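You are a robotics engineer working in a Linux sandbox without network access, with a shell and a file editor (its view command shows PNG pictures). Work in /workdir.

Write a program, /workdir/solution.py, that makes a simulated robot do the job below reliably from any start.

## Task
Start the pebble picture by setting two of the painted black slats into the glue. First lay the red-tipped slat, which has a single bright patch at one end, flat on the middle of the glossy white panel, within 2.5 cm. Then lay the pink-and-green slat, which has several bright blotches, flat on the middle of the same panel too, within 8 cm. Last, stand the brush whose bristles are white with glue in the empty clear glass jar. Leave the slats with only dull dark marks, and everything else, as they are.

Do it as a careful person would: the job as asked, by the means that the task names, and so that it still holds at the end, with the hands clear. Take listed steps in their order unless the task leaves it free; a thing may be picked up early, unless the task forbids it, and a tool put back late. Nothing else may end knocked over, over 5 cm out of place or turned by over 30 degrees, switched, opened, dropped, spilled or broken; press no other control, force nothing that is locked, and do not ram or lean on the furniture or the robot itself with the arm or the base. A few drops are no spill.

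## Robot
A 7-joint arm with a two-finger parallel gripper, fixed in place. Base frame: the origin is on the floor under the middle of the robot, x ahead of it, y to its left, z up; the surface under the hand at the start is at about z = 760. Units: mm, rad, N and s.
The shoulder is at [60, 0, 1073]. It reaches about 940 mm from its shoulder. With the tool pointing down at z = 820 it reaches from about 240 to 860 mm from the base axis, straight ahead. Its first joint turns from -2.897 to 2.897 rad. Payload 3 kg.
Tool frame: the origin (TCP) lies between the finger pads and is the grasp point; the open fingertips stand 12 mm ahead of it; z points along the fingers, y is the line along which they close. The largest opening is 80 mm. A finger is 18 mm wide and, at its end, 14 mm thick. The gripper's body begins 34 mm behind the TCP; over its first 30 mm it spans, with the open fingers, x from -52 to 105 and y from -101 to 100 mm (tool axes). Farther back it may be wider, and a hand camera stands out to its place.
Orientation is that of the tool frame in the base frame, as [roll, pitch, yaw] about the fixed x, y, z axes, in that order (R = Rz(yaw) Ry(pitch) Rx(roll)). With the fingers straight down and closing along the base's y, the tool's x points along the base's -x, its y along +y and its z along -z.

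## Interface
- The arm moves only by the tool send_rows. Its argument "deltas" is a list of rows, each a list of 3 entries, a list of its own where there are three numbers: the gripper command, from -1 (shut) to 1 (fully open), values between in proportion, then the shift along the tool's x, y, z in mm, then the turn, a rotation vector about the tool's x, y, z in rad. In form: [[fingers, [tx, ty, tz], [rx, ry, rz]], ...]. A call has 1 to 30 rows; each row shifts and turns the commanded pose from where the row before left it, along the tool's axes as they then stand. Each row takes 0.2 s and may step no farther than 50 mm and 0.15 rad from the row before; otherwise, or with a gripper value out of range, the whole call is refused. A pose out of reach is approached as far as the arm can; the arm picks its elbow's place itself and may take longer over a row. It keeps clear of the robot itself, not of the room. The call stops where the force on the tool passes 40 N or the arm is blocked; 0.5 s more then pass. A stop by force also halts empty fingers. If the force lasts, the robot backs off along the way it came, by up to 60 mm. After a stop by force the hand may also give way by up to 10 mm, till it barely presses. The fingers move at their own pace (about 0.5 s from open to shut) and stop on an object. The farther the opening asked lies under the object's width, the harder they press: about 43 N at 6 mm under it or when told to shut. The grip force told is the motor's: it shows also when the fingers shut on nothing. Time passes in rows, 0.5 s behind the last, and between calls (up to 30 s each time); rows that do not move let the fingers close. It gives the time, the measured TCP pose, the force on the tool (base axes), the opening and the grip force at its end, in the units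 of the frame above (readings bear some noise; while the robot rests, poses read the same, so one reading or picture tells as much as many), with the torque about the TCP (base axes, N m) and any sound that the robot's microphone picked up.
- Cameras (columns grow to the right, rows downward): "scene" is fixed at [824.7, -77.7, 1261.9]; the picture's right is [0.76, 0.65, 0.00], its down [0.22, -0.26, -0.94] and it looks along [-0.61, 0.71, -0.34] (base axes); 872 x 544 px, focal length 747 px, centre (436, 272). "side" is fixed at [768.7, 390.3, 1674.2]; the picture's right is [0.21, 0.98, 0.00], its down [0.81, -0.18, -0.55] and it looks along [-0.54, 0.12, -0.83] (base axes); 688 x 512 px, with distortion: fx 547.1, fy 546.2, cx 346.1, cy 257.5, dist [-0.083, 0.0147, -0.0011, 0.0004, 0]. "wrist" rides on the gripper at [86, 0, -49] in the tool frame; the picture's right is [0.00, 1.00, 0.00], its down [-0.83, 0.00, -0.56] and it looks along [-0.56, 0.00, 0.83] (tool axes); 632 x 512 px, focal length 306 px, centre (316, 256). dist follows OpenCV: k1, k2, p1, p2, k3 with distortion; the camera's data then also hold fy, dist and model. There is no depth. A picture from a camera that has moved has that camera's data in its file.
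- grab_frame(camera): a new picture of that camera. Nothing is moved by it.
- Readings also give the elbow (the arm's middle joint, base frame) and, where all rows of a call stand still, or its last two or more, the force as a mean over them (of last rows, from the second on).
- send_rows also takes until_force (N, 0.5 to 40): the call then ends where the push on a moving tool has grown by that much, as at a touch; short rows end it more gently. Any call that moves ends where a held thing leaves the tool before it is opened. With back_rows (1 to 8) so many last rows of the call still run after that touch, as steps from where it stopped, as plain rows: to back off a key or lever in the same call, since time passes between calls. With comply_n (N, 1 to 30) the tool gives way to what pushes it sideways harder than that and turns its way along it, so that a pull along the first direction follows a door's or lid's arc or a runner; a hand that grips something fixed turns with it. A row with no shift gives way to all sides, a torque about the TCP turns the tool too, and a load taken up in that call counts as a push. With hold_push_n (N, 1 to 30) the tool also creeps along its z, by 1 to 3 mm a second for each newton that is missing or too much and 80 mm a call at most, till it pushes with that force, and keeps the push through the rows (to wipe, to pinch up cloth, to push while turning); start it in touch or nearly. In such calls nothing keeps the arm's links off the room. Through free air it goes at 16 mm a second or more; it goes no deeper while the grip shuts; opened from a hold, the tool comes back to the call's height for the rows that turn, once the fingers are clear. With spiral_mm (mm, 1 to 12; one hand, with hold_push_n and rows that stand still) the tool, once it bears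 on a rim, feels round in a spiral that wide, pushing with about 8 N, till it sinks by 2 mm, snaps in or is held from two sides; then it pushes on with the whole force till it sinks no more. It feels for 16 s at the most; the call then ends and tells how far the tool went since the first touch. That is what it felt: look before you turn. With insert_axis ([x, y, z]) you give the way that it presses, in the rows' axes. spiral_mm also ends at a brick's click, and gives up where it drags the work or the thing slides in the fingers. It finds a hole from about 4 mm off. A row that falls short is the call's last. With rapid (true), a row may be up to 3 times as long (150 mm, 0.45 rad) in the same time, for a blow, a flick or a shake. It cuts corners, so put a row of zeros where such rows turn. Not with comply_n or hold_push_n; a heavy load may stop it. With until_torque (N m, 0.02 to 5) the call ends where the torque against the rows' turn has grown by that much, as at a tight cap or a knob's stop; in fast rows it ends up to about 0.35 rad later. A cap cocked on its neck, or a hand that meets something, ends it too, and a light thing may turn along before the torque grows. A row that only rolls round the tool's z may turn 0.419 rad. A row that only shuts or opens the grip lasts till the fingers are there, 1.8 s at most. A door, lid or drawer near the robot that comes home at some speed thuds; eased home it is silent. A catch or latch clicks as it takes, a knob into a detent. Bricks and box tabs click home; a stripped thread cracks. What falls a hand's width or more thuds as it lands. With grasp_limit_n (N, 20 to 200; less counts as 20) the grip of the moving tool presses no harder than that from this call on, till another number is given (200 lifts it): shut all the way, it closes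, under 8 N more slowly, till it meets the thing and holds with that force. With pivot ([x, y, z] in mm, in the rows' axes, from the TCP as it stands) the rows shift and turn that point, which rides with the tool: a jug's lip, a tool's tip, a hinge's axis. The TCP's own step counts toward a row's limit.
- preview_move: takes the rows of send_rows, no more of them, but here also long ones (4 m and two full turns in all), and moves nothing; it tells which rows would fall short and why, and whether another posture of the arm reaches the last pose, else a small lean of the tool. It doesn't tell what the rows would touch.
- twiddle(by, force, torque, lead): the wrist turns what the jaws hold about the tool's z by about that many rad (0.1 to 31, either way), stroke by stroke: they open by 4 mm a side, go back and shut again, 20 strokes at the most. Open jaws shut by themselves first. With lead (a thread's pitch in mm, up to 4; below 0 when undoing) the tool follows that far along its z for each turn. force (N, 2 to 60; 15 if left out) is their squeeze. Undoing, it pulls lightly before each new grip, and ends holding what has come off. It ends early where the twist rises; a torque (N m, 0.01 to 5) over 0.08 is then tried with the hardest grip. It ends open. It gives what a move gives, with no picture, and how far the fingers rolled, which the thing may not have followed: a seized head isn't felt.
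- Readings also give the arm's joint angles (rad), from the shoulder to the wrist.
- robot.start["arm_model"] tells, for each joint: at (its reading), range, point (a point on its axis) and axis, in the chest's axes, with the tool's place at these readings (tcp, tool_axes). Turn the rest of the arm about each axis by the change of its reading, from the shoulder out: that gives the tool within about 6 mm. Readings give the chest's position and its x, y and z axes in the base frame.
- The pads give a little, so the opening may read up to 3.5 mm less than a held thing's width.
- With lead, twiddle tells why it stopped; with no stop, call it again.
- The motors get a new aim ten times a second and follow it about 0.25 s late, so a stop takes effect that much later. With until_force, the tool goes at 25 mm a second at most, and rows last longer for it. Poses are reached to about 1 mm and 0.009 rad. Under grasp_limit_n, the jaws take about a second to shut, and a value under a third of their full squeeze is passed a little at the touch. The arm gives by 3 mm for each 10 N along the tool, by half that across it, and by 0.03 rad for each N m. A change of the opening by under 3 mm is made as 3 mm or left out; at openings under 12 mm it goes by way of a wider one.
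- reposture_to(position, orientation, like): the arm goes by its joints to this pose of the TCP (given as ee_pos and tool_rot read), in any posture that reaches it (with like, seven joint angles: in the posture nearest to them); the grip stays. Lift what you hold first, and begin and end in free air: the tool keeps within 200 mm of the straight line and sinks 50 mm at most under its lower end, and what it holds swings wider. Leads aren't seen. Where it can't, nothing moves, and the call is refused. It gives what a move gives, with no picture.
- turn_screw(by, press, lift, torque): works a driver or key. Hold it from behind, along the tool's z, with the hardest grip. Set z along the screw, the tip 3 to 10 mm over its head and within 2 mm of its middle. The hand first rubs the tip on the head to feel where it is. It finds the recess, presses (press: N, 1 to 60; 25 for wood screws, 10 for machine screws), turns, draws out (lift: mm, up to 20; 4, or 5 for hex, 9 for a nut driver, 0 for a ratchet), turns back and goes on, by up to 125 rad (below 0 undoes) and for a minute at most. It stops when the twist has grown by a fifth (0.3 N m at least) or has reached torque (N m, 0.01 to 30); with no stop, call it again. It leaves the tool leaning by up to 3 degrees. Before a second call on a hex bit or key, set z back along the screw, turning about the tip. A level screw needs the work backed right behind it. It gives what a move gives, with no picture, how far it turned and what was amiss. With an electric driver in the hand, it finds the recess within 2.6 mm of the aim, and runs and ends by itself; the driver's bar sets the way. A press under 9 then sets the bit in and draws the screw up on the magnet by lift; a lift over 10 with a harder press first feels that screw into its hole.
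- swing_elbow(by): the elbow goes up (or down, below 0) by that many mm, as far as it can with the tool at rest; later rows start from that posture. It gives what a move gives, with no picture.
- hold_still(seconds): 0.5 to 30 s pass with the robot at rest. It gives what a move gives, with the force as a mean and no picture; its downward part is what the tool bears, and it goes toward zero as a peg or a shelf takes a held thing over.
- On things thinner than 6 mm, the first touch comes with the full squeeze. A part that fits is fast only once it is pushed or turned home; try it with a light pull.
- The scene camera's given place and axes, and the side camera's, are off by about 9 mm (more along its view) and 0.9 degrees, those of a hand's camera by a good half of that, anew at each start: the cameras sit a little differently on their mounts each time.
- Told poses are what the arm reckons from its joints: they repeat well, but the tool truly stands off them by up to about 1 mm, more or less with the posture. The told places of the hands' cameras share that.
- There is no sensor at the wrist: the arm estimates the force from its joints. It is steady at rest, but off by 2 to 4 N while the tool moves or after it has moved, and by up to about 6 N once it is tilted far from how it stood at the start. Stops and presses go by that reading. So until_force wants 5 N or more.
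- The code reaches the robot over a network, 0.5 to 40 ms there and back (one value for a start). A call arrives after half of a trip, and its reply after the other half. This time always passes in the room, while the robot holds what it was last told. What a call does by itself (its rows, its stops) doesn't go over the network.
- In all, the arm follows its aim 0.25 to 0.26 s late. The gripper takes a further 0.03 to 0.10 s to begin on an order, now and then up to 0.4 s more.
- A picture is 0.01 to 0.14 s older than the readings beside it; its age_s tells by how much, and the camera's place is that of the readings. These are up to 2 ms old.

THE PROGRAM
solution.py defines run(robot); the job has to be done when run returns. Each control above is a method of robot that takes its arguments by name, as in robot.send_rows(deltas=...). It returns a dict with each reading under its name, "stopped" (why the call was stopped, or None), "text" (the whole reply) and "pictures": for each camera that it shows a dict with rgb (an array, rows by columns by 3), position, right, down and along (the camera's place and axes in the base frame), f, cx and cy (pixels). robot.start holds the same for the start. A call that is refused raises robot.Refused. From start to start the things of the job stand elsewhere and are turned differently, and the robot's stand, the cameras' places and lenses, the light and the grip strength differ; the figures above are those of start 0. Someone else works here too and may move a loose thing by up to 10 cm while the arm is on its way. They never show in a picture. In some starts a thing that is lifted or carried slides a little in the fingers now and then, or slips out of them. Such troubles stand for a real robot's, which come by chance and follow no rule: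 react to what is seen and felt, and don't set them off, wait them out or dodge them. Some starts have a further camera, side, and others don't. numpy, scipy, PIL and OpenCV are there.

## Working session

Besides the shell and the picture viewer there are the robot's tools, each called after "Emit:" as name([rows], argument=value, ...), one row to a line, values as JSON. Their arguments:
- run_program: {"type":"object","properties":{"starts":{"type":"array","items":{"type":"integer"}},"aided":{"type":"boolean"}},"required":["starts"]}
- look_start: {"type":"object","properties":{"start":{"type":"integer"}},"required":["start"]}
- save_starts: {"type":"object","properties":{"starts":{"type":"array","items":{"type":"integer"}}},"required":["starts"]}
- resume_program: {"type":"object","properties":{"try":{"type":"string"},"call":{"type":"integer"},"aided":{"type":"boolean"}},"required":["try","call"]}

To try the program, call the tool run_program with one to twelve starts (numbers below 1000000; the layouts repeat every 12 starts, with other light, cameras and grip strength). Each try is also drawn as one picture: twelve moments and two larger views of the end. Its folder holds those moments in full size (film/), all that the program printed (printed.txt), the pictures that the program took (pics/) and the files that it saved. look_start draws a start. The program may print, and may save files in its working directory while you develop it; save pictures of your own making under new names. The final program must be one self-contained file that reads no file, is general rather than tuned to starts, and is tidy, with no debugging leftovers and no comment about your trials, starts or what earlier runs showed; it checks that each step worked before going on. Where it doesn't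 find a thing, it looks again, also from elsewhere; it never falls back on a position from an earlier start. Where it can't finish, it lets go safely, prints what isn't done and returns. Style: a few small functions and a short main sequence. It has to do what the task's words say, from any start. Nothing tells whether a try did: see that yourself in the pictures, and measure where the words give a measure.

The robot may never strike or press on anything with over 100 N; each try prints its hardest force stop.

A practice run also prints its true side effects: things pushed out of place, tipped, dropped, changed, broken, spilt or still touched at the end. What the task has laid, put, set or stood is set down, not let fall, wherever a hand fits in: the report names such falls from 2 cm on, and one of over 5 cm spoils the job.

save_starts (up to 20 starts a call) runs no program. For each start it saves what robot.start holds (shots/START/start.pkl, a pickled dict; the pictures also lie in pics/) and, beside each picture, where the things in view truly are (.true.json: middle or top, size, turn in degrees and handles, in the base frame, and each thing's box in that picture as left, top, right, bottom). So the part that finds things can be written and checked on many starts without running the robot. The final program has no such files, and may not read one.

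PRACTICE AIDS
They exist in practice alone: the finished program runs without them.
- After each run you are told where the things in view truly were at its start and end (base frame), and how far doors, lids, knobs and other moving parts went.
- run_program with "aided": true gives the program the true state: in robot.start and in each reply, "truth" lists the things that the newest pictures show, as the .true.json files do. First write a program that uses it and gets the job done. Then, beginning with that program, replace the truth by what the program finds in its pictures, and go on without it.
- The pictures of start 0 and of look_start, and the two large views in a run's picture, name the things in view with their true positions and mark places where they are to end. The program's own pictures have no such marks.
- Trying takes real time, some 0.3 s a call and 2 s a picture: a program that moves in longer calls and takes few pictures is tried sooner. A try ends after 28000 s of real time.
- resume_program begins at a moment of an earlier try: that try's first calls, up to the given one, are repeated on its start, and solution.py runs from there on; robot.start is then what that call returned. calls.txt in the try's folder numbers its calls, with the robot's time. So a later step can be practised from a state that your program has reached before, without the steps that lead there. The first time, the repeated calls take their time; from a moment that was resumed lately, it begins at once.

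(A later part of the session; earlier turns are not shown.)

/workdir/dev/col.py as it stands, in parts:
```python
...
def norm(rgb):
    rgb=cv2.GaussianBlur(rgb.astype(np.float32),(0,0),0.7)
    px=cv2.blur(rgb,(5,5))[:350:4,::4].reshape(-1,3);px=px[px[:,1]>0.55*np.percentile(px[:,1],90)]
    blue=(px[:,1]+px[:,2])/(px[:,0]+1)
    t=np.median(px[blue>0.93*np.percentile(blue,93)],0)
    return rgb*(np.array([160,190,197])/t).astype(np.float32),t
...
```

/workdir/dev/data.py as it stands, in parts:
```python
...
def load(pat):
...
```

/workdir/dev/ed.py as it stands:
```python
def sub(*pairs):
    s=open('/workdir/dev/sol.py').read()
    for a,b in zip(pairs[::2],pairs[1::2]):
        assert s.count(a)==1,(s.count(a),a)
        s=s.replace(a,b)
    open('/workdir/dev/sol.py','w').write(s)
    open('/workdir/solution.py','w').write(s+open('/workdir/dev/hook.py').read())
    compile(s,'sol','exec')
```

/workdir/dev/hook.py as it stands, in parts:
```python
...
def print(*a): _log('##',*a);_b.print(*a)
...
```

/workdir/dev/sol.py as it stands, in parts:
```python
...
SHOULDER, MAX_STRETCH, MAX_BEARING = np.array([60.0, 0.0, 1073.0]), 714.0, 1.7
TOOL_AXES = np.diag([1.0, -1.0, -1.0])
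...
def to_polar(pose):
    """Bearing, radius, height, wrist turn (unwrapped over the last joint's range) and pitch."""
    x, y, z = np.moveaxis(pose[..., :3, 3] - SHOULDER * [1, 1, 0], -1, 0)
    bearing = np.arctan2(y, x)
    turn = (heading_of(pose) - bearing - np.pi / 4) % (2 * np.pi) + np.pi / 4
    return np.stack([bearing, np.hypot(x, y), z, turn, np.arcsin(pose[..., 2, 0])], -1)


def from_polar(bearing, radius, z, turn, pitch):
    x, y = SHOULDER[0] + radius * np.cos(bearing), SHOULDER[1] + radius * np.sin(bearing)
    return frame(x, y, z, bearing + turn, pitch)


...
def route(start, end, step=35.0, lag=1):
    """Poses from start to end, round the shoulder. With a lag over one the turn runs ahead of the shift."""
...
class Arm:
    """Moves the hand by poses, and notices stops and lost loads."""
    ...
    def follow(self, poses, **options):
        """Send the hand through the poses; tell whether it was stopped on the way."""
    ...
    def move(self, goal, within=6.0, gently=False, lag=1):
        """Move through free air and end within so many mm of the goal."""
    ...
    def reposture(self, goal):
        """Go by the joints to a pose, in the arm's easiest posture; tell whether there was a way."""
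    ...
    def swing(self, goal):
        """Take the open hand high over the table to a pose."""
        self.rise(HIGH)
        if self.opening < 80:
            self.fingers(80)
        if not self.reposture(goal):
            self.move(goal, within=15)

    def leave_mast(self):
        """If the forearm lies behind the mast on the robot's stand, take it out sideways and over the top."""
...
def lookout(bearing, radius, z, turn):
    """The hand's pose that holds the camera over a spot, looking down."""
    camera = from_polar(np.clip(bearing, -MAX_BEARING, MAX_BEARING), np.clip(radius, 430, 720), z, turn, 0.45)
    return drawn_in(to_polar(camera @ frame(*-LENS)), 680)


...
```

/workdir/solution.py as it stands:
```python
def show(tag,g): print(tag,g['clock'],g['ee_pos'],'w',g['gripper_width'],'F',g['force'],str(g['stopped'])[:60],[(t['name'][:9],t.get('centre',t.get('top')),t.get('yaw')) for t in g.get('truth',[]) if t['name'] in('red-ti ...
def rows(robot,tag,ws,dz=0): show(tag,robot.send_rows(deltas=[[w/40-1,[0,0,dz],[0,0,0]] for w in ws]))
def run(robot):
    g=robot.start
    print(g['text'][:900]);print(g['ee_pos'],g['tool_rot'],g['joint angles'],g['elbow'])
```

```bash
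cd /workdir; cat > dev/mast.py <<'E'
import pickle,glob,numpy as np
from scipy.spatial.transform import Rotation as R
M=np.array([-175,175.])
out=[]
for f in glob.glob('/workdir/shots/*/start.pkl'):
    s=pickle.load(open(f,'rb'))
    p=s['ee_pos'];b=float(np.arctan2(p[1],p[0]-60))
    if b<1.5: continue
    P=np.array(s['arm_model']['point'])+[0,0,1073];e,w=P[3],P[4]
    d=(w-e)[:2]/np.linalg.norm((w-e)[:2]);v=M-e[:2]
    side=d[0]*v[1]-d[1]*v[0]
    # forearm axis (joint 5 axis through wrist)
    a=np.array(s['arm_model']['axis'][4])[:2];a/=np.linalg.norm(a);v=M-w[:2];side5=a[0]*v[1]-a[1]*v[0]
    out.append((round(side5),round(b,2),f.split('/')[3],np.round(p).tolist(),s['joint angles'],s.get('elbow')))
for o in sorted(out): print(*o)
E
python dev/mast.py
```

```text
31 2.11 5068 [-154.0, 355.0, 1082.0] [1.051, -0.726, 0.92, 2.436, 0.588, 1.257, 1.623] [-82.8, -117.1, 1342.9]
35 2.14 52 [-163.0, 349.0, 1137.0] [1.143, -0.698, 0.806, 2.332, 0.492, 1.363, 1.707] [-60.0, -120.0, 1351.9]
46 2.05 133 [-126.0, 355.0, 1176.0] [0.981, -0.798, 0.785, 2.267, 0.532, 1.51, 1.555] [-92.1, -121.2, 1336.0]
119 1.86 5059 [-88.0, 491.0, 1100.0] [0.742, -0.262, 1.047, 2.131, 0.251, 1.155, 1.672] [-19.2, 23.9, 1389.0]
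119 2.05 124 [-187.0, 473.0, 1094.0] [1.454, -0.068, 0.586, 2.077, 0.042, 1.121, 2.021] [19.9, 51.9, 1393.1]
120 1.67 2003 [7.0, 535.0, 1139.0] [0.222, -0.353, 1.302, 1.963, 0.353, 1.292, 1.41] [-44.1, 58.0, 1377.0]
121 1.93 5007 [-117.0, 467.0, 1082.0] [1.077, -0.223, 0.813, 2.213, 0.183, 1.091, 1.792] [0.2, 15.0, 1394.0]
121 2.01 5016 [-160.0, 468.0, 1072.0] [1.286, -0.12, 0.705, 2.173, 0.087, 1.063, 1.944] [16.1, 39.1, 1394.1]
123 1.87 5058 [-88.0, 478.0, 1150.0] [0.953, -0.295, 0.827, 2.075, 0.225, 1.274, 1.693] [-12.1, 3.9, 1392.0]
124 1.74 5017 [-14.0, 433.0, 1096.0] [0.866, -0.503, 0.78, 2.36, 0.375, 1.18, 1.431] [-50.1, -38.9, 1378.0]
124 1.93 125 [-117.0, 471.0, 1113.0] [1.129, -0.227, 0.749, 2.142, 0.168, 1.171, 1.801] [3.9, 13.1, 1394.0]
124 2.06 135 [-186.0, 462.0, 1087.0] [1.972, -0.084, 0.086, 2.126, 0.009, 1.098, 2.053] [32.0, 48.2, 1395.0]
125 2.03 5027 [-165.0, 457.0, 1081.0] [1.684, -0.127, 0.332, 2.183, 0.047, 1.079, 1.991] [29.0, 34.0, 1395.9]
126 2.05 136 [-175.0, 452.0, 1082.0] [1.977, -0.12, 0.072, 2.18, 0.01, 1.082, 2.042] [37.0, 38.2, 1397.0]
127 1.92 5015 [-110.0, 472.0, 1121.0] [1.134, -0.232, 0.728, 2.131, 0.166, 1.19, 1.787] [5.1, 11.9, 1394.9]
127 1.92 5040 [-111.0, 472.0, 1110.0] [1.136, -0.223, 0.733, 2.152, 0.162, 1.162, 1.787] [6.1, 14.0, 1395.1]
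131 1.87 18 [-85.0, 477.0, 1156.0] [1.033, -0.274, 0.752, 2.063, 0.195, 1.288, 1.712] [-2.8, 5.1, 1394.0]
133 1.93 113 [-111.0, 452.0, 1118.0] [1.41, -0.258, 0.483, 2.199, 0.129, 1.175, 1.829] [21.0, -4.0, 1396.9]
135 1.72 5003 [-10.0, 458.0, 1174.0] [0.834, -0.442, 0.747, 2.126, 0.302, 1.36, 1.466] [-35.0, -21.9, 1384.9]
137 1.87 5066 [-68.0, 412.0, 1120.0] [1.353, -0.438, 0.461, 2.344, 0.204, 1.201, 1.7] [9.9, -57.1, 1390.8]
138 1.8 5010 [-41.0, 438.0, 1161.0] [1.087, -0.433, 0.604, 2.199, 0.25, 1.314, 1.583] [-14.0, -40.8, 1387.9]
138 1.89 16 [-84.0, 443.0, 1160.0] [1.351, -0.339, 0.471, 2.162, 0.157, 1.288, 1.754] [15.9, -27.0, 1395.2]
139 1.74 5022 [-30.0, 515.0, 1071.0] [0.442, -0.239, 1.243, 2.149, 0.257, 1.086, 1.552] [-17.9, 49.9, 1386.0]
139 1.9 102 [-76.0, 399.0, 1091.0] [1.491, -0.431, 0.374, 2.433, 0.169, 1.121, 1.758] [24.9, -59.8, 1391.9]
140 1.96 3 [-104.0, 400.0, 1073.0] [1.761, -0.353, 0.187, 2.435, 0.075, 1.056, 1.901] [50.9, -36.1, 1397.8]
141 1.77 5078 [-24.0, 409.0, 1115.0] [1.124, -0.515, 0.567, 2.389, 0.286, 1.211, 1.527] [-20.8, -66.9, 1381.8]
142 1.76 2004 [-22.0, 433.0, 1157.0] [1.047, -0.464, 0.602, 2.231, 0.267, 1.314, 1.529] [-21.0, -46.9, 1386.0]
143 1.68 12 [6.0, 504.0, 1127.0] [0.572, -0.314, 1.005, 2.096, 0.281, 1.232, 1.459] [-25.1, 28.1, 1386.8]
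144 1.74 5047 [-25.0, 502.0, 1165.0] [0.712, -0.288, 0.92, 2.009, 0.236, 1.318, 1.552] [-15.0, 22.0, 1390.1]
144 1.76 7 [-13.0, 384.0, 1130.0] [1.141, -0.611, 0.518, 2.424, 0.304, 1.278, 1.491] [-28.0, -95.0, 1373.0]
144 1.78 1 [-20.0, 374.0, 1158.0] [1.189, -0.642, 0.473, 2.384, 0.284, 1.353, 1.515] [-24.1, -107.1, 1369.9]
145 1.69 0 [-3.0, 520.0, 1072.0] [0.372, -0.244, 1.257, 2.142, 0.262, 1.091, 1.496] [-17.0, 53.9, 1385.9]
146 1.69 5029 [2.0, 489.0, 1134.0] [0.723, -0.335, 0.867, 2.129, 0.265, 1.243, 1.475] [-21.9, 12.0, 1389.0]
158 1.72 5009 [-11.0, 486.0, 1117.0] [0.895, -0.281, 0.756, 2.169, 0.206, 1.187, 1.552] [-3.0, 12.0, 1393.2]
166 1.67 5079 [23.0, 377.0, 1108.0] [1.138, -0.621, 0.459, 2.505, 0.278, 1.218, 1.422] [-24.9, -97.0, 1373.0]
170 1.65 108 [27.0, 406.0, 1119.0] [1.117, -0.524, 0.466, 2.409, 0.241, 1.218, 1.443] [-15.1, -68.2, 1384.0]
189 1.59 2 [51.0, 456.0, 1146.0] [1.054, -0.367, 0.473, 2.217, 0.173, 1.257, 1.447] [5.0, -19.9, 1393.8]
189 1.6 5045 [50.0, 388.0, 1142.0] [1.162, -0.579, 0.36, 2.41, 0.202, 1.288, 1.41] [-10.0, -87.9, 1380.1]
191 1.58 123 [56.0, 420.0, 1113.0] [1.117, -0.463, 0.41, 2.393, 0.194, 1.183, 1.414] [-1.9, -50.9, 1389.9]
191 1.62 145 [38.0, 474.0, 1071.0] [1.035, -0.255, 0.552, 2.309, 0.154, 1.056, 1.497] [17.0, 12.0, 1396.9]
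199 1.56 5020 [64.0, 454.0, 1148.0] [1.091, -0.363, 0.417, 2.222, 0.152, 1.257, 1.435] [10.9, -22.0, 1395.2]
206 1.56 5039 [66.0, 370.0, 1124.0] [1.244, -0.614, 0.264, 2.499, 0.159, 1.243, 1.408] [2.1, -104.1, 1377.1]
207 1.55 14 [68.0, 385.0, 1101.0] [1.232, -0.548, 0.283, 2.51, 0.159, 1.168, 1.412] [5.9, -84.0, 1384.0]
220 1.52 5035 [86.0, 480.0, 1142.0] [1.148, -0.26, 0.335, 2.154, 0.089, 1.236, 1.445] [32.9, 6.1, 1398.1]
225 1.53 5032 [82.0, 508.0, 1159.0] [1.155, -0.176, 0.346, 2.03, 0.063, 1.279, 1.478] [43.0, 30.2, 1397.7]
238 1.55 5057 [72.0, 540.0, 1086.0] [1.461, -0.035, 0.089, 2.07, 0.003, 1.107, 1.546] [61.0, 72.0, 1391.9]
240 1.53 5008 [82.0, 546.0, 1173.0] [1.403, -0.052, 0.122, 1.868, 0.007, 1.328, 1.525] [61.0, 65.9, 1392.9]
```

```bash
cd /workdir/dev && cp sol.py sol_e4585800.py && python - <<'E'
from ed import sub
sub('''SHOULDER, MAX_STRETCH, MAX_BEARING = np.array([60.0, 0.0, 1073.0]), 714.0, 1.7
''','''SHOULDER, MAX_STRETCH, MAX_BEARING = np.array([60.0, 0.0, 1073.0]), 714.0, 1.7
MAST, CLEAR_OF_MAST = np.array([-175.0, 175.0]), 1.3
''',
'''    def reposture(self, goal):
        """Go by the joints to a pose, in the arm's easiest posture; tell whether there was a way."""
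        bearing, _, _, turn, _ = to_polar(goal)
        angles = Rotation.from_matrix(goal[:3, :3] @ TOOL_AXES).as_euler("xyz")
        try:
            self.reading = self.robot.reposture_to(position=list(goal[:3, 3]), orientation=list(angles),
                                                   like=[bearing, 0.3, 0, 1.7, 0, 1.2, np.pi - turn])
''','''    def reposture(self, goal, like=None):
        """Go by the joints to a pose, in the given posture or the easiest; tell whether there was a way."""
        bearing, _, _, turn, _ = to_polar(goal)
        angles = Rotation.from_matrix(goal[:3, :3] @ TOOL_AXES).as_euler("xyz")
        try:
            self.reading = self.robot.reposture_to(position=list(goal[:3, 3]), orientation=list(angles),
                                                   like=like or [bearing, 0.3, 0, 1.7, 0, 1.2, np.pi - turn])
''',
'''        """If the forearm lies behind the mast on the robot's stand, take it out sideways and over the top."""
        bearing = to_polar(self.pose)[0]
        front, out, behind = from_polar(np.array([1.3, bearing, 2.8]), 560, 1130, np.pi, 0)
        if bearing > MAX_BEARING and not self.reposture(front):
            self.follow([*route(self.pose, out), *route(out, behind)])
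            for pose in (behind, *from_polar(np.array([2.8, 1.3]), 350, 1750, np.pi, -1.3), front):
                self.reposture(pose)
''','''        """Turn the arm as it stands away from the mast on the robot's stand.
        If the forearm is hooked round the mast, take it out sideways and over the top."""
        (bearing, *rest), (first, *others) = to_polar(self.pose), self.reading["joint angles"]
        forearm, mast = np.array([self.pose[:2, 3], MAST]) - self.reading["elbow"][:2]
        front, out, behind = from_polar(np.array([CLEAR_OF_MAST, bearing, 2.8]), 560, 1130, np.pi, 0)
        if bearing > MAX_BEARING and np.linalg.det([forearm, mast]) < 85 * np.linalg.norm(forearm):
            self.follow([*route(self.pose, out), *route(out, behind)])
            for pose in (behind, *from_polar(np.array([2.8, CLEAR_OF_MAST]), 350, 1750, np.pi, -1.3), front):
                self.reposture(pose)
        elif bearing > CLEAR_OF_MAST:
            if not self.reposture(from_polar(CLEAR_OF_MAST, *rest), [first + CLEAR_OF_MAST - bearing, *others]):
                self.move(front, within=15)
''')
E
cat > /workdir/dev/stub_mast.py <<'E'


def run(robot):
    class Spy:
        start=robot.start;Refused=robot.Refused
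        def __getattr__(s,k):
            def call(**a):
                try: g=getattr(robot,k)(**a)
                except robot.Refused as e: print('REFUSED',k,e);raise
                if k!='grab_frame': print(k[:4],np.round(g['ee_pos']).tolist(),np.round(g['joint angles'],1).tolist(),g['stopped'] or '',[l for l in g['text'].split('\n') if 'lean' in l] or '')
                return g
            return call
    arm=Arm(Spy())
    arm.leave_mast()
    arm.swing(lookout(1.7,620,1200,1.5*np.pi))
    arm.swing(lookout(1.2,620,1200,1.5*np.pi))
E
cd /workdir; cat dev/sol.py dev/stub_mast.py > solution.py
```

```text
(no output)
```

Emit:
run_program(starts=[2003,5059,124,5007,5016,5058,5017,135,5068], aided=true)

```text
start 2003: the program ran to its end; ended at 7 s after 3 calls; force stops 0; side effects: none; picture: runs/033_start2003/film.png
truly, at the start (base frame, mm): red-tipped slat middle [195.0, 803.0, 772.0], turned -2.0 degrees; glued panel top [402.0, 834.0, 768.0], turned 10.0 degrees; pink-and-green slat middle [138.0, 782.0, 772.0], turned 0.0 degrees; glue brush middle [441.0, 609.0, 764.0], turned 13.0 degrees; rinsing jar middle [485.0, 454.0, 807.0], turned -90.0 degrees; red-blotched slat middle [-20.0, 500.0, 764.0], turned 0.0 degrees; blue-dabbed slat middle [50.0, 500.0, 764.0], turned 0.0 degrees; red-streaked slat middle [120.0, 500.0, 764.0], turned 0.0 degrees; paint brush middle [-149.0, 585.0, 764.0], turned 178.0 degrees; bare panel middle [-100.0, 715.0, 764.0], turned 2.0 degrees
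truly, at the end (base frame, mm): red-tipped slat middle [195.0, 803.0, 772.0], turned -2.0 degrees; glued panel top [402.0, 834.0, 768.0], turned 10.0 degrees; pink-and-green slat middle [138.0, 782.0, 772.0], turned 0.0 degrees; glue brush middle [441.0, 609.0, 764.0], turned 13.0 degrees; rinsing jar middle [485.0, 454.0, 807.0], turned -90.0 degrees; red-streaked slat middle [120.0, 500.0, 764.0], turned 0.0 degrees; painted board middle [164.0, 755.0, 764.0], turned -1.0 degrees; paper sheet middle [350.0, 750.0, 760.0], its own corners [[245.0, 602.0, 760.0], [455.0, 602.0, 761.0], [455.0, 898.0, 760.0], [245.0, 898.0, 760.0]], 100% lying open; blue-dabbed slat middle [50.0, 500.0, 764.0], turned 0.0 degrees; red-blotched slat middle [-20.0, 500.0, 764.0], turned 0.0 degrees
repo [204.0, 518.0, 1139.0] [-0.1, -0.3, 1.3, 2.0, 0.3, 1.3, 1.4]  
repo [-76.0, 608.0, 1118.0] [1.9, 0.3, 0.0, 1.6, -0.4, 1.4, -1.2]  
repo [233.0, 598.0, 1118.0] [1.5, 0.3, -0.1, 1.6, -0.4, 1.4, -1.3]

start 5059: the program ran to its end; ended at 8 s after 3 calls; force stops 0; side effects: none; picture: runs/033_start5059/film.png
truly, at the start (base frame, mm): red-tipped slat middle [138.0, 738.0, 772.0], turned -2.0 degrees; glued panel top [296.0, 707.0, 768.0], turned 2.0 degrees; pink-and-green slat middle [88.0, 732.0, 772.0], turned 0.0 degrees; glue brush middle [464.0, 621.0, 764.0], turned 146.0 degrees; rinsing jar middle [457.0, 417.0, 807.0], turned 32.0 degrees; red-blotched slat middle [-70.0, 450.0, 764.0], turned 0.0 degrees; blue-dabbed slat middle [0.0, 450.0, 764.0], turned 0.0 degrees; paint brush middle [-199.0, 535.0, 764.0], turned 178.0 degrees; red-streaked slat middle [70.0, 450.0, 764.0], turned 0.0 degrees; bare panel middle [-150.0, 665.0, 764.0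], turned 2.0 degrees; unpainted slat middle [-300.0, 630.0, 764.0], turned 1.0 degrees; painted board middle [114.0, 705.0, 764.0], turned -1.0 degrees; lid middle [-110.0, 830.0, 806.0], turned 0.0 degrees; unpainted slat middle [-348.0, 636.0, 764.0], turned 0.0 degrees
truly, at the end (base frame, mm): red-tipped slat middle [138.0, 738.0, 772.0], turned -2.0 degrees; glued panel top [296.0, 707.0, 768.0], turned 2.0 degrees; pink-and-green slat middle [88.0, 732.0, 772.0], turned 0.0 degrees; glue brush middle [464.0, 621.0, 764.0], turned 146.0 degrees; rinsing jar middle [457.0, 417.0, 807.0], turned 32.0 degrees; glued panel middle [293.0, 707.0, 764.0], turned 2.0 degrees; paper sheet middle [300.0, 700.0, 760.0], its own corners [[195.0, 552.0, 760.0], [405.0, 552.0, 761.0], [405.0, 848.0, 761.0], [195.0, 849.0, 760.0]], 100% lying open; painted board middle [114.0, 705.0, 764.0], turned -1.0 degrees; red-streaked slat middle [70.0, 450.0, 764.0], turned 0.0 degrees; blue-dabbed slat middle [0.0, 450.0, 764.0], turned 0.0 degrees
repo [198.0, 494.0, 1100.0] [0.2, -0.3, 1.0, 2.1, 0.3, 1.2, 1.7]  
repo [-76.0, 607.0, 1118.0] [1.9, 0.3, 0.0, 1.6, -0.5, 1.4, -1.2]  
repo [231.0, 599.0, 1118.0] [1.5, 0.3, -0.1, 1.6, -0.4, 1.4, -1.3]

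start 124: the program ran to its end; ended at 9 s after 3 calls; force stops 0; side effects: none; picture: runs/033_start124/film.png
truly, at the start (base frame, mm): red-tipped slat middle [114.0, 718.0, 772.0], turned -2.0 degrees; glued panel top [246.0, 707.0, 768.0], turned 2.0 degrees; pink-and-green slat middle [27.0, 727.0, 772.0], turned 5.0 degrees; glue brush middle [436.0, 778.0, 764.0], turned -167.0 degrees; rinsing jar middle [324.0, 477.0, 807.0], turned 7.0 degrees; red-blotched slat middle [-120.0, 450.0, 764.0], turned 0.0 degrees; paint brush middle [-249.0, 535.0, 764.0], turned 178.0 degrees; blue-dabbed slat middle [-50.0, 450.0, 764.0], turned 0.0 degrees; bare panel middle [-200.0, 665.0, 764.0], turned 2.0 degrees; red-streaked slat middle [20.0, 450.0, 764.0], turned 0.0 degrees; unpainted slat middle [-350.0, 630.0, 764.0], turned 1.0 degrees; unpainted slat middle [-398.0, 636.0, 764.0], turned 0.0 degrees; unpainted slat middle [-446.0, 630.0, 764.0], turned 3.0 degrees
truly, at the end (base frame, mm): red-tipped slat middle [114.0, 718.0, 772.0], turned -2.0 degrees; glued panel top [246.0, 707.0, 768.0], turned 2.0 degrees; pink-and-green slat middle [27.0, 727.0, 772.0], turned 5.0 degrees; glue brush middle [436.0, 778.0, 764.0], turned -167.0 degrees; rinsing jar middle [324.0, 477.0, 807.0], turned 7.0 degrees; glued panel middle [243.0, 707.0, 764.0], turned 2.0 degrees; paper sheet middle [250.0, 700.0, 760.0], its own corners [[145.0, 552.0, 760.0], [355.0, 552.0, 761.0], [355.0, 848.0, 761.0], [145.0, 849.0, 760.0]], 100% lying open; painted board middle [64.0, 705.0, 764.0], turned -1.0 degrees; red-streaked slat middle [20.0, 450.0, 764.0], turned 0.0 degrees
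repo [203.0, 515.0, 1094.0] [0.8, -0.1, 0.5, 2.1, 0.0, 1.1, 2.0]  
repo [-75.0, 608.0, 1118.0] [1.9, 0.3, 0.0, 1.6, -0.4, 1.4, -1.2]  
repo [230.0, 599.0, 1118.0] [1.5, 0.3, -0.1, 1.6, -0.4, 1.4, -1.3]

start 5007: the program ran to its end; ended at 9 s after 3 calls; force stops 0; side effects: none; picture: runs/033_start5007/film.png
truly, at the start (base frame, mm): red-tipped slat middle [144.0, 760.0, 772.0], turned -2.0 degrees; glued panel top [334.0, 798.0, 768.0], turned -99.0 degrees; pink-and-green slat middle [64.0, 737.0, 772.0], turned 36.0 degrees; glue brush middle [240.0, 521.0, 764.0], turned -152.0 degrees; rinsing jar middle [410.0, 377.0, 807.0], turned -78.0 degrees; red-blotched slat middle [-70.0, 450.0, 764.0], turned 0.0 degrees; paint brush middle [-199.0, 535.0, 764.0], turned 178.0 degrees; blue-dabbed slat middle [0.0, 450.0, 764.0], turned 0.0 degrees; red-streaked slat middle [70.0, 450.0, 764.0], turned 0.0 degrees; bare panel middle [-150.0, 665.0, 764.0], turned 2.0 degrees; unpainted slat middle [-300.0, 630.0, 764.0], turned 1.0 degrees; unpainted slat middle [-348.0, 636.0, 764.0], turned 0.0 degrees
truly, at the end (base frame, mm): red-tipped slat middle [144.0, 760.0, 772.0], turned -2.0 degrees; glued panel top [334.0, 798.0, 768.0], turned -99.0 degrees; pink-and-green slat middle [64.0, 737.0, 772.0], turned 36.0 degrees; glue brush middle [240.0, 521.0, 764.0], turned -152.0 degrees; rinsing jar middle [410.0, 377.0, 807.0], turned -78.0 degrees; paper sheet middle [300.0, 700.0, 760.0], its own corners [[195.0, 552.0, 760.0], [405.0, 552.0, 761.0], [405.0, 848.0, 760.0], [195.0, 848.0, 760.0]], 100% lying open; painted board middle [114.0, 705.0, 764.0], turned -1.0 degrees; red-streaked slat middle [70.0, 450.0, 764.0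], turned 0.0 degrees; glued panel middle [334.0, 801.0, 764.0], turned -99.0 degrees; blue-dabbed slat middle [0.0, 450.0, 764.0], turned 0.0 degrees
repo [194.0, 481.0, 1082.0] [0.4, -0.2, 0.8, 2.2, 0.2, 1.1, 1.8]  
repo [-76.0, 608.0, 1118.0] [1.9, 0.3, 0.1, 1.6, -0.5, 1.4, -1.2]  
repo [231.0, 599.0, 1118.0] [1.6, 0.3, -0.2, 1.6, -0.4, 1.4, -1.3]

start 5016: the program ran to its end; ended at 10 s after 3 calls; force stops 0; side effects: none; picture: runs/033_start5016/film.png
truly, at the start (base frame, mm): red-tipped slat middle [232.0, 727.0, 772.0], turned -2.0 degrees; glued panel top [346.0, 707.0, 768.0], turned 2.0 degrees; pink-and-green slat middle [149.0, 756.0, 772.0], turned 68.0 degrees; glue brush middle [530.0, 668.0, 764.0], turned -141.0 degrees; rinsing jar middle [268.0, 488.0, 807.0], turned -120.0 degrees; paint brush middle [-149.0, 535.0, 764.0], turned 178.0 degrees; red-blotched slat middle [-20.0, 450.0, 764.0], turned 0.0 degrees; unpainted slat middle [-250.0, 630.0, 764.0], turned 1.0 degrees; bare panel middle [-100.0, 665.0, 764.0], turned 2.0 degrees; blue-dabbed slat middle [50.0, 450.0, 764.0], turned 0.0 degrees; unpainted slat middle [-298.0, 636.0, 764.0], turned 0.0 degrees; unpainted slat middle [-346.0, 630.0, 764.0], turned 3.0 degrees; red-streaked slat middle [120.0, 450.0, 764.0], turned 0.0 degrees; unpainted slat middle [-394.0, 636.0, 764.0], turned 0.0 degrees; unpainted slat middle [-442.0, 630.0, 764.0], turned -1.0 degrees; lid middle [-150.0, 830.0, 806.0], turned 0.0 degrees
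truly, at the end (base frame, mm): red-tipped slat middle [232.0, 727.0, 772.0], turned -2.0 degrees; glued panel top [346.0, 707.0, 768.0], turned 2.0 degrees; pink-and-green slat middle [149.0, 756.0, 772.0], turned 68.0 degrees; glue brush middle [530.0, 668.0, 764.0], turned -141.0 degrees; rinsing jar middle [268.0, 488.0, 807.0], turned -120.0 degrees; painted board middle [164.0, 705.0, 764.0], turned -1.0 degrees; glued panel middle [343.0, 707.0, 764.0], turned 2.0 degrees; paper sheet middle [350.0, 700.0, 760.0], its own corners [[245.0, 552.0, 760.0], [455.0, 552.0, 761.0], [455.0, 848.0, 761.0], [245.0, 849.0, 760.0]], 100% lying open; red-streaked slat middle [120.0, 450.0, 764.0], turned 0.0 degrees; blue-dabbed slat middle [50.0, 450.0, 764.0], turned 0.0 degrees
repo [198.0, 498.0, 1072.0] [0.6, -0.1, 0.7, 2.2, 0.1, 1.1, 2.0]  
repo [-76.0, 607.0, 1118.0] [1.9, 0.3, 0.0, 1.6, -0.5, 1.4, -1.2]  
repo [234.0, 598.0, 1118.0] [1.5, 0.3, -0.1, 1.6, -0.4, 1.4, -1.3]

start 5058: the program ran to its end; ended at 10 s after 3 calls; force stops 0; side effects: none; picture: runs/033_start5058/film.png
truly, at the start (base frame, mm): red-tipped slat middle [109.0, 702.0, 772.0], turned -2.0 degrees; glued panel top [246.0, 707.0, 768.0], turned 2.0 degrees; pink-and-green slat middle [30.0, 704.0, 772.0], turned 59.0 degrees; glue brush middle [368.0, 519.0, 764.0], turned -30.0 degrees; rinsing jar middle [468.0, 352.0, 807.0], turned 106.0 degrees; red-blotched slat middle [-120.0, 450.0, 764.0], turned 0.0 degrees; blue-dabbed slat middle [-50.0, 450.0, 764.0], turned 0.0 degrees; red-streaked slat middle [20.0, 450.0, 764.0], turned 0.0 degrees; paint brush middle [-249.0, 535.0, 764.0], turned 178.0 degrees; bare panel middle [-200.0, 665.0, 764.0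], turned 2.0 degrees
truly, at the end (base frame, mm): red-tipped slat middle [109.0, 702.0, 772.0], turned -2.0 degrees; glued panel top [246.0, 707.0, 768.0], turned 2.0 degrees; pink-and-green slat middle [30.0, 704.0, 772.0], turned 59.0 degrees; glue brush middle [368.0, 519.0, 764.0], turned -30.0 degrees; rinsing jar middle [468.0, 352.0, 807.0], turned 106.0 degrees; glued panel middle [243.0, 707.0, 764.0], turned 2.0 degrees; paper sheet middle [250.0, 700.0, 760.0], its own corners [[145.0, 552.0, 760.0], [355.0, 552.0, 761.0], [355.0, 848.0, 761.0], [145.0, 849.0, 760.0]], 100% lying open; painted board middle [64.0, 705.0, 764.0], turned -1.0 degrees; red-streaked slat middle [20.0, 450.0, 764.0], turned 0.0 degrees
repo [194.0, 482.0, 1149.0] [0.4, -0.3, 0.8, 2.1, 0.2, 1.3, 1.7]  
repo [-75.0, 608.0, 1118.0] [1.9, 0.3, 0.0, 1.6, -0.5, 1.4, -1.2]  
repo [232.0, 599.0, 1119.0] [1.5, 0.3, -0.1, 1.6, -0.4, 1.4, -1.3]

start 5017: the program ran to its end; ended at 7 s after 3 calls; force stops 0; side effects: none; picture: runs/033_start5017/film.png
truly, at the start (base frame, mm): red-tipped slat middle [157.0, 753.0, 772.0], turned -2.0 degrees; glued panel top [296.0, 707.0, 768.0], turned 2.0 degrees; pink-and-green slat middle [88.0, 732.0, 772.0], turned 0.0 degrees; glue brush middle [436.0, 791.0, 764.0], turned -106.0 degrees; rinsing jar middle [628.0, 340.0, 807.0], turned 68.0 degrees; blue-dabbed slat middle [0.0, 450.0, 764.0], turned 0.0 degrees; red-blotched slat middle [-70.0, 450.0, 764.0], turned 0.0 degrees; red-streaked slat middle [70.0, 450.0, 764.0], turned 0.0 degrees; paint brush middle [-199.0, 535.0, 764.0], turned 178.0 degrees; bare panel middle [-150.0, 665.0, 764.0], turned 2.0 degrees; painted board middle [114.0,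 705.0, 764.0], turned -1.0 degrees
truly, at the end (base frame, mm): red-tipped slat middle [157.0, 753.0, 772.0], turned -2.0 degrees; glued panel top [296.0, 707.0, 768.0], turned 2.0 degrees; pink-and-green slat middle [88.0, 732.0, 772.0], turned 0.0 degrees; glue brush middle [436.0, 791.0, 764.0], turned -106.0 degrees; rinsing jar middle [628.0, 340.0, 807.0], turned 68.0 degrees; glued panel middle [293.0, 707.0, 764.0], turned 2.0 degrees; paper sheet middle [300.0, 700.0, 760.0], its own corners [[195.0, 552.0, 760.0], [405.0, 552.0, 761.0], [405.0, 848.0, 761.0], [195.0, 849.0, 760.0]], 100% lying open; painted board middle [114.0, 705.0, 764.0], turned -1.0 degrees; red-streaked slat middle [70.0, 450.0, 764.0], turned 0.0 degrees; blue-dabbed slat middle [0.0, 450.0, 764.0], turned 0.0 degrees
repo [178.0, 423.0, 1096.0] [0.4, -0.5, 0.8, 2.4, 0.4, 1.2, 1.4]  
repo [-75.0, 608.0, 1118.0] [1.9, 0.3, 0.0, 1.6, -0.4, 1.4, -1.2]  
repo [233.0, 598.0, 1119.0] [1.5, 0.3, -0.1, 1.6, -0.4, 1.4, -1.3]

start 135: the program ran to its end; ended at 8 s after 3 calls; force stops 0; side effects: none; picture: runs/033_start135/film.png
truly, at the start (base frame, mm): red-tipped slat middle [144.0, 760.0, 772.0], turned -2.0 degrees; glued panel top [334.0, 798.0, 768.0], turned -99.0 degrees; pink-and-green slat middle [64.0, 737.0, 772.0], turned 36.0 degrees; glue brush middle [240.0, 521.0, 764.0], turned -152.0 degrees; rinsing jar middle [410.0, 377.0, 807.0], turned -78.0 degrees; paint brush middle [-199.0, 535.0, 764.0], turned 178.0 degrees; red-blotched slat middle [-70.0, 450.0, 764.0], turned 0.0 degrees; blue-dabbed slat middle [0.0, 450.0, 764.0], turned 0.0 degrees; unpainted slat middle [-300.0, 630.0, 764.0], turned 1.0 degrees; bare panel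 middle [-150.0, 665.0, 764.0], turned 2.0 degrees; red-streaked slat middle [70.0, 450.0, 764.0], turned 0.0 degrees
truly, at the end (base frame, mm): red-tipped slat middle [144.0, 760.0, 772.0], turned -2.0 degrees; glued panel top [334.0, 798.0, 768.0], turned -99.0 degrees; pink-and-green slat middle [64.0, 737.0, 772.0], turned 36.0 degrees; glue brush middle [240.0, 521.0, 764.0], turned -152.0 degrees; rinsing jar middle [410.0, 377.0, 807.0], turned -78.0 degrees; paper sheet middle [300.0, 700.0, 760.0], its own corners [[195.0, 552.0, 760.0], [405.0, 552.0, 761.0], [405.0, 848.0, 760.0], [195.0, 848.0, 760.0]], 100% lying open; painted board middle [114.0, 705.0, 764.0], turned -1.0 degrees; red-streaked slat middle [70.0, 450.0, 764.0], turned 0.0 degrees; glued panel middle [334.0, 801.0, 764.0], turned -99.0 degrees; blue-dabbed slat middle [0.0, 450.0, 764.0], turned 0.0 degrees
repo [201.0, 505.0, 1087.0] [1.3, -0.1, -0.0, 2.1, -0.0, 1.1, 2.1]  
repo [-76.0, 607.0, 1119.0] [1.9, 0.3, 0.1, 1.6, -0.5, 1.4, -1.2]  
repo [234.0, 598.0, 1119.0] [1.6, 0.3, -0.2, 1.6, -0.4, 1.4, -1.3]

start 5068: the program ran to its end; ended at 23 s after 8 calls; force stops 0; side effects: none; picture: runs/033_start5068/film.png
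truly, at the start (base frame, mm): red-tipped slat middle [114.0, 718.0, 772.0], turned -2.0 degrees; glued panel top [246.0, 707.0, 768.0], turned 2.0 degrees; pink-and-green slat middle [27.0, 727.0, 772.0], turned 5.0 degrees; glue brush middle [436.0, 778.0, 764.0], turned -167.0 degrees; rinsing jar middle [324.0, 477.0, 807.0], turned 7.0 degrees; red-blotched slat middle [-120.0, 450.0, 764.0], turned 0.0 degrees; blue-dabbed slat middle [-50.0, 450.0, 764.0], turned 0.0 degrees; red-streaked slat middle [20.0, 450.0, 764.0], turned 0.0 degrees; paint brush middle [-249.0, 535.0, 764.0], turned 178.0 degrees; bare panel middle [-200.0, 665.0, 764.0], turned 2.0 degrees
truly, at the end (base frame, mm): red-tipped slat middle [114.0, 718.0, 772.0], turned -2.0 degrees; glued panel top [246.0, 707.0, 768.0], turned 2.0 degrees; pink-and-green slat middle [27.0, 727.0, 772.0], turned 5.0 degrees; glue brush middle [436.0, 778.0, 764.0], turned -167.0 degrees; rinsing jar middle [324.0, 477.0, 807.0], turned 7.0 degrees; glued panel middle [243.0, 707.0, 764.0], turned 2.0 degrees; paper sheet middle [250.0, 700.0, 760.0], its own corners [[145.0, 552.0, 760.0], [355.0, 552.0, 761.0], [355.0, 848.0, 761.0], [145.0, 849.0, 760.0]], 100% lying open; painted board middle [64.0, 705.0, 764.0], turned -1.0 degrees; red-streaked slat middle [20.0, 450.0, 764.0], turned 0.0 degrees
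send [-455.0, 220.0, 1130.0] [0.9, -1.0, 1.3, 1.8, 0.9, 1.6, -0.6]  
send [-468.0, 188.0, 1130.0] [1.0, -1.0, 1.3, 1.8, 1.0, 1.6, -0.6]  
repo [-468.0, 187.0, 1130.0] [2.6, -0.0, 0.2, 1.9, -0.0, 1.2, 0.0]  
repo [-270.0, 117.0, 1749.0] [2.5, -0.5, 0.1, 1.3, 0.2, 1.1, -0.1]  
repo [153.0, 338.0, 1750.0] [1.3, -0.5, 0.0, 1.3, 0.0, 1.1, -0.0]  
repo [210.0, 540.0, 1130.0] [1.2, 0.0, 0.1, 1.9, 0.0, 1.2, 0.0]  
repo [-76.0, 608.0, 1118.0] [1.9, 0.3, 0.0, 1.6, -0.4, 1.4, -1.2]  
repo [233.0, 598.0, 1118.0] [1.5, 0.3, -0.1, 1.6, -0.4, 1.4, -1.3]
```

```bash
cd /workdir && cat runs/026_start2004/printed.txt; ls runs/026_start2004/film runs/026_start2004/pics | head -60
```

```text
Setback with the glue brush: it slipped out of the fingers.
Both slats lie in the glue and the brush stands in the jar.
runs/026_start2004/film:
00_0s.png
01_20s.png
02_34s.png
03_51s.png
04_72s.png
05_83s.png
06_105s.png
07_119s.png
08_145s.png
09_173s.png
10_192s.png
11_220s.png

runs/026_start2004/pics:
000_scene.json
000_scene.png
000_side.json
000_side.png
000_wrist.json
000_wrist.png
004_wrist.json
004_wrist.png
006_wrist.json
006_wrist.png
009_wrist.json
009_wrist.png
011_wrist.json
011_wrist.png
014_wrist.json
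014_wrist.png
016_wrist.json
016_wrist.png
036_wrist.json
036_wrist.png
039_wrist.json
039_wrist.png
041_wrist.json
041_wrist.png
044_wrist.json
044_wrist.png
046_wrist.json
046_wrist.png
066_wrist.json
066_wrist.png
069_wrist.json
069_wrist.png
071_wrist.json
071_wrist.png
073_wrist.json
073_wrist.png
076_wrist.json
076_wrist.png
078_wrist.json
078_wrist.png
092_wrist.json
092_wrist.png
094_wrist.json
094_wrist.png
097_wrist.json
```

View /workdir/runs/026_start2004/film.png

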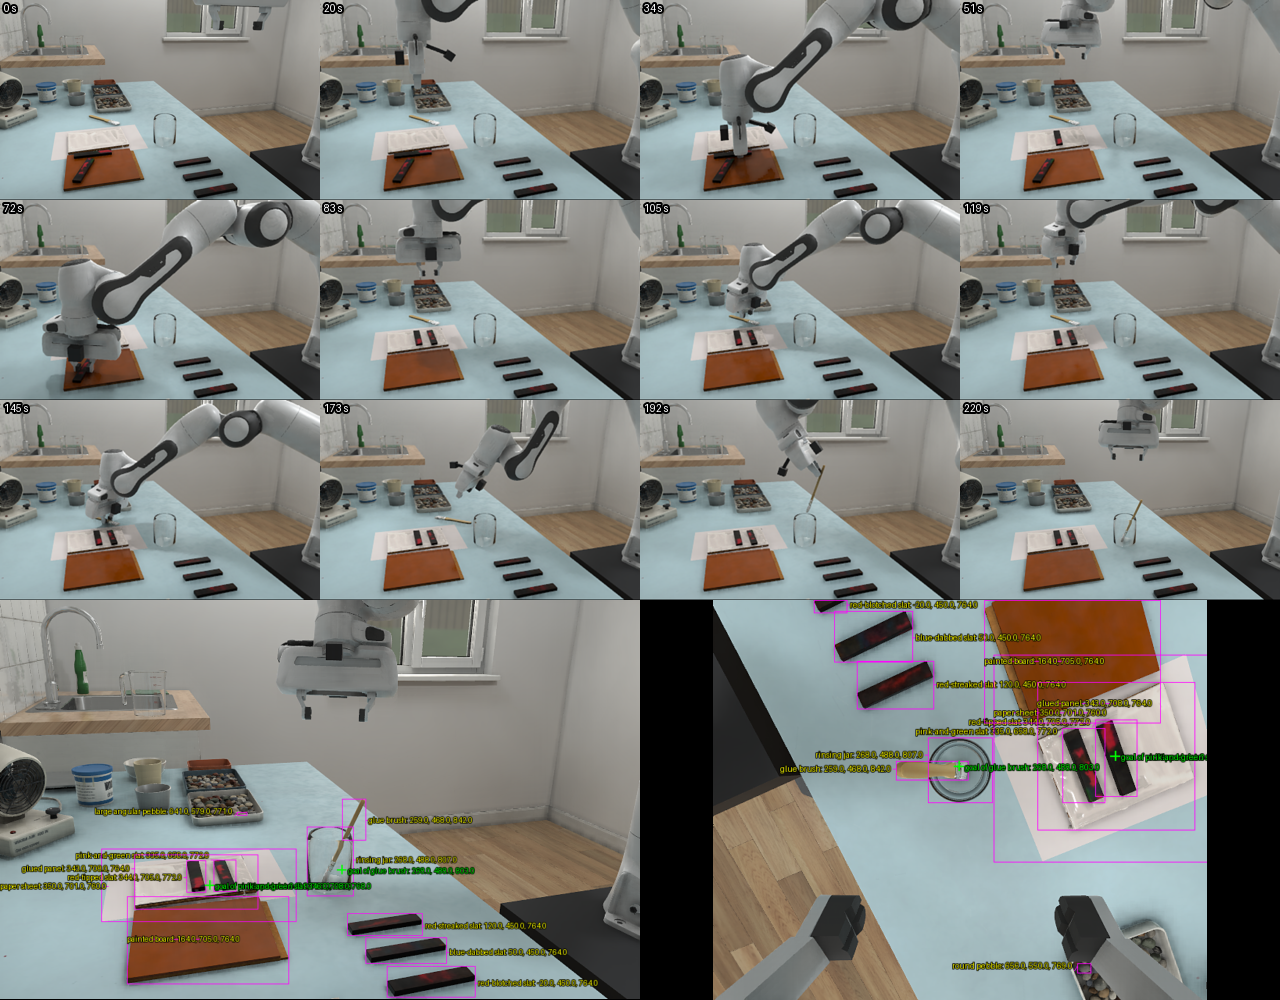

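```bash
cd /workdir && cat > solution.py <<'E'
def run(robot):
    print([l for l in robot.start["text"].split("\n") if l.startswith(("stop","force","ee_pos","gripper_w")) or "leant" in l])
E
```

```text
(no output)
```

Emit:
resume_program(try="runs/026_start2004", call=51)

```text
start 2004: the program ran to its end; ended at 85 s after 0 calls; force stops 0; side effects: none; picture: runs/034_start2004/film.png
truly, at the start (base frame, mm): red-tipped slat middle [232.0, 727.0, 772.0], turned -2.0 degrees; glued panel top [346.0, 707.0, 768.0], turned 2.0 degrees; pink-and-green slat middle [149.0, 756.0, 772.0], turned 68.0 degrees; glue brush middle [530.0, 668.0, 764.0], turned -141.0 degrees; rinsing jar middle [268.0, 488.0, 807.0], turned -120.0 degrees; red-blotched slat middle [-20.0, 450.0, 764.0], turned 0.0 degrees; blue-dabbed slat middle [50.0, 450.0, 764.0], turned 0.0 degrees; red-streaked slat middle [120.0, 450.0, 764.0], turned 0.0 degrees; paint brush middle [-149.0, 535.0, 764.0], turned 178.0 degrees
truly, at the end (base frame, mm): red-tipped slat middle [344.0, 705.0, 772.0], turned -89.0 degrees; glued panel top [346.0, 708.0, 768.0], turned 2.0 degrees; pink-and-green slat middle [335.0, 658.0, 772.0], turned 91.0 degrees; glue brush middle [530.0, 668.0, 764.0], turned -141.0 degrees; rinsing jar middle [268.0, 488.0, 807.0], turned -120.0 degrees; glued panel middle [343.0, 708.0, 764.0], turned 2.0 degrees; paper sheet middle [350.0, 701.0, 760.0], its own corners [[245.0, 552.0, 760.0], [455.0, 553.0, 761.0], [455.0, 850.0, 761.0], [245.0, 849.0, 760.0]], 100% lying open; painted board middle [164.0, 705.0, 764.0], turned -1.0 degrees; speckled angular pebble middle [631.0, 656.0, 768.0], turned -20.0 degrees; red-streaked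 slat middle [120.0, 450.0, 764.0], turned 0.0 degrees; speckled round pebble middle [638.0, 673.0, 768.0], turned 152.0 degrees; long pebble middle [638.0, 630.0, 767.0], turned -169.0 degrees; veined angular pebble middle [644.0, 645.0, 768.0], turned -127.0 degrees; speckled chipped pebble middle [643.0, 613.0, 768.0], turned -99.0 degrees; large angular pebble middle [641.0, 579.0, 771.0], turned -46.0 degrees; veined chipped pebble middle [656.0, 663.0, 768.0], turned -76.0 degrees
['ee_pos: [332.3, 656.8, 999.9]', 'force: [-2.0, -0.4, 0.0]', 'gripper_width: 79.9']
```

```bash
cd /workdir && md5sum dev/sol.py solution.py && cat solution.py | head -5 && grep -n "def leave_mast" -A16 dev/sol.py && ls runs | tail -3
```

```text
c6ab0a07465cf2092d914be43457507e  dev/sol.py
f7a7bb7df2c0ddd9922ea924fffc2c79  solution.py
def run(robot):
    print([l for l in robot.start["text"].split("\n") if l.startswith(("stop","force","ee_pos","gripper_w")) or "leant" in l])
223:    def leave_mast(self):
224-        """Turn the arm as it stands away from the mast on the robot's stand.
225-        If the forearm is hooked round the mast, take it out sideways and over the top."""
226-        (bearing, *rest), (first, *others) = to_polar(self.pose), self.reading["joint angles"]
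227-        forearm, mast = np.array([self.pose[:2, 3], MAST]) - self.reading["elbow"][:2]
228-        front, out, behind = from_polar(np.array([CLEAR_OF_MAST, bearing, 2.8]), 560, 1130, np.pi, 0)
229-        if bearing > MAX_BEARING and np.linalg.det([forearm, mast]) < 85 * np.linalg.norm(forearm):
230-            self.follow([*route(self.pose, out), *route(out, behind)])
231-            for pose in (behind, *from_polar(np.array([2.8, CLEAR_OF_MAST]), 350, 1750, np.pi, -1.3), front):
232-                self.reposture(pose)
233-        elif bearing > CLEAR_OF_MAST:
234-            if not self.reposture(from_polar(CLEAR_OF_MAST, *rest), [first + CLEAR_OF_MAST - bearing, *others]):
235-                self.move(front, within=15)
236-
237-    def touch(self, goal, beyond):
238-        """Feel slowly down to the goal or so far beyond it; tell whether something was met."""
239-        return self.follow(route(self.pose, raised(goal, -beyond), 2.5), until_force=6)
033_start5059
033_start5068
034_start2004
```

Emit:
resume_program(try="runs/026_start2004", call=96)

```text
start 2004: the program ran to its end; ended at 161 s after 0 calls; force stops 0; side effects: none; picture: runs/035_start2004/film.png
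truly, at the start (base frame, mm): red-tipped slat middle [232.0, 727.0, 772.0], turned -2.0 degrees; glued panel top [346.0, 707.0, 768.0], turned 2.0 degrees; pink-and-green slat middle [149.0, 756.0, 772.0], turned 68.0 degrees; glue brush middle [530.0, 668.0, 764.0], turned -141.0 degrees; rinsing jar middle [268.0, 488.0, 807.0], turned -120.0 degrees; red-blotched slat middle [-20.0, 450.0, 764.0], turned 0.0 degrees; blue-dabbed slat middle [50.0, 450.0, 764.0], turned 0.0 degrees; red-streaked slat middle [120.0, 450.0, 764.0], turned 0.0 degrees; paint brush middle [-149.0, 535.0, 764.0], turned 178.0 degrees
truly, at the end (base frame, mm): red-tipped slat middle [344.0, 705.0, 772.0], turned -89.0 degrees; glued panel top [346.0, 708.0, 768.0], turned 2.0 degrees; pink-and-green slat middle [335.0, 658.0, 772.0], turned 91.0 degrees; glue brush middle [492.0, 544.0, 764.0], turned 52.0 degrees; rinsing jar middle [268.0, 488.0, 807.0], turned -120.0 degrees; small veined angular pebble middle [630.0, 565.0, 767.0], turned 112.0 degrees; large angular pebble middle [641.0, 579.0, 771.0], turned -46.0 degrees; long pebble middle [630.0, 602.0, 767.0], turned 104.0 degrees; chipped pebble middle [640.0, 556.0, 768.0], turned -159.0 degrees; veined round pebble middle [640.0, 541.0, 767.0], turned 156.0 degrees; speckled chipped pebble middle [643.0, 613.0, 768.0], turned -99.0 degrees; small round pebble middle [630.0, 639.0, 767.0], turned -47.0 degrees; angular pebble middle [650.0, 597.0, 768.0], turned -158.0 degrees; round pebble middle [656.0, 550.0, 769.0], turned 61.0 degrees; long pebble middle [638.0, 630.0, 767.0], turned -169.0 degrees; speckled angular pebble middle [631.0, 656.0, 768.0], turned -20.0 degrees
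['ee_pos: [507.4, 564.9, 999.0]', 'force: [-1.6, -0.4, 0.5]', 'gripper_width: 80.0']
```

Emit:
resume_program(try="runs/026_start2004", call=115)

```text
start 2004: the program ran to its end; ended at 200 s after 0 calls; force stops 0; side effects: glue brush is still touched; picture: runs/036_start2004/film.png
truly, at the start (base frame, mm): red-tipped slat middle [232.0, 727.0, 772.0], turned -2.0 degrees; glued panel top [346.0, 707.0, 768.0], turned 2.0 degrees; pink-and-green slat middle [149.0, 756.0, 772.0], turned 68.0 degrees; glue brush middle [530.0, 668.0, 764.0], turned -141.0 degrees; rinsing jar middle [268.0, 488.0, 807.0], turned -120.0 degrees; red-blotched slat middle [-20.0, 450.0, 764.0], turned 0.0 degrees; blue-dabbed slat middle [50.0, 450.0, 764.0], turned 0.0 degrees; red-streaked slat middle [120.0, 450.0, 764.0], turned 0.0 degrees; paint brush middle [-149.0, 535.0, 764.0], turned 178.0 degrees
truly, at the end (base frame, mm): red-tipped slat middle [344.0, 705.0, 772.0], turned -89.0 degrees; glued panel top [346.0, 708.0, 768.0], turned 2.0 degrees; pink-and-green slat middle [335.0, 658.0, 772.0], turned 91.0 degrees; glue brush middle [262.0, 474.0, 842.0], turned 58.0 degrees; rinsing jar middle [268.0, 488.0, 807.0], turned -120.0 degrees; red-streaked slat middle [120.0, 450.0, 764.0], turned 0.0 degrees; blue-dabbed slat middle [50.0, 450.0, 764.0], turned 0.0 degrees; paper sheet middle [350.0, 701.0, 760.0], its own corners [[245.0, 552.0, 760.0], [455.0, 553.0, 761.0], [455.0, 850.0, 761.0], [245.0, 849.0, 760.0]], 100% lying open; glued panel middle [343.0, 708.0, 764.0], turned 2.0 degrees; painted board middle [164.0, 705.0, 764.0], turned -1.0 degrees; red-blotched slat middle [-20.0, 450.0, 764.0], turned 0.0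 degrees; veined round pebble middle [640.0, 541.0, 767.0], turned 156.0 degrees; chipped pebble middle [640.0, 556.0, 768.0], turned -159.0 degrees; large angular pebble middle [641.0, 579.0, 771.0], turned -46.0 degrees; round pebble middle [656.0, 550.0, 769.0], turned 61.0 degrees; bare panel middle [-100.0, 665.0, 764.0], turned 2.0 degrees
['ee_pos: [257.0, 468.2, 889.9]', 'force: [-1.1, -1.3, 1.4]', 'gripper_width: 14.8', "stopped in row 12: the force on the tool changed by as much as was asked; the commanded pose now lies on the row's line, as far along as the tool got"]
```

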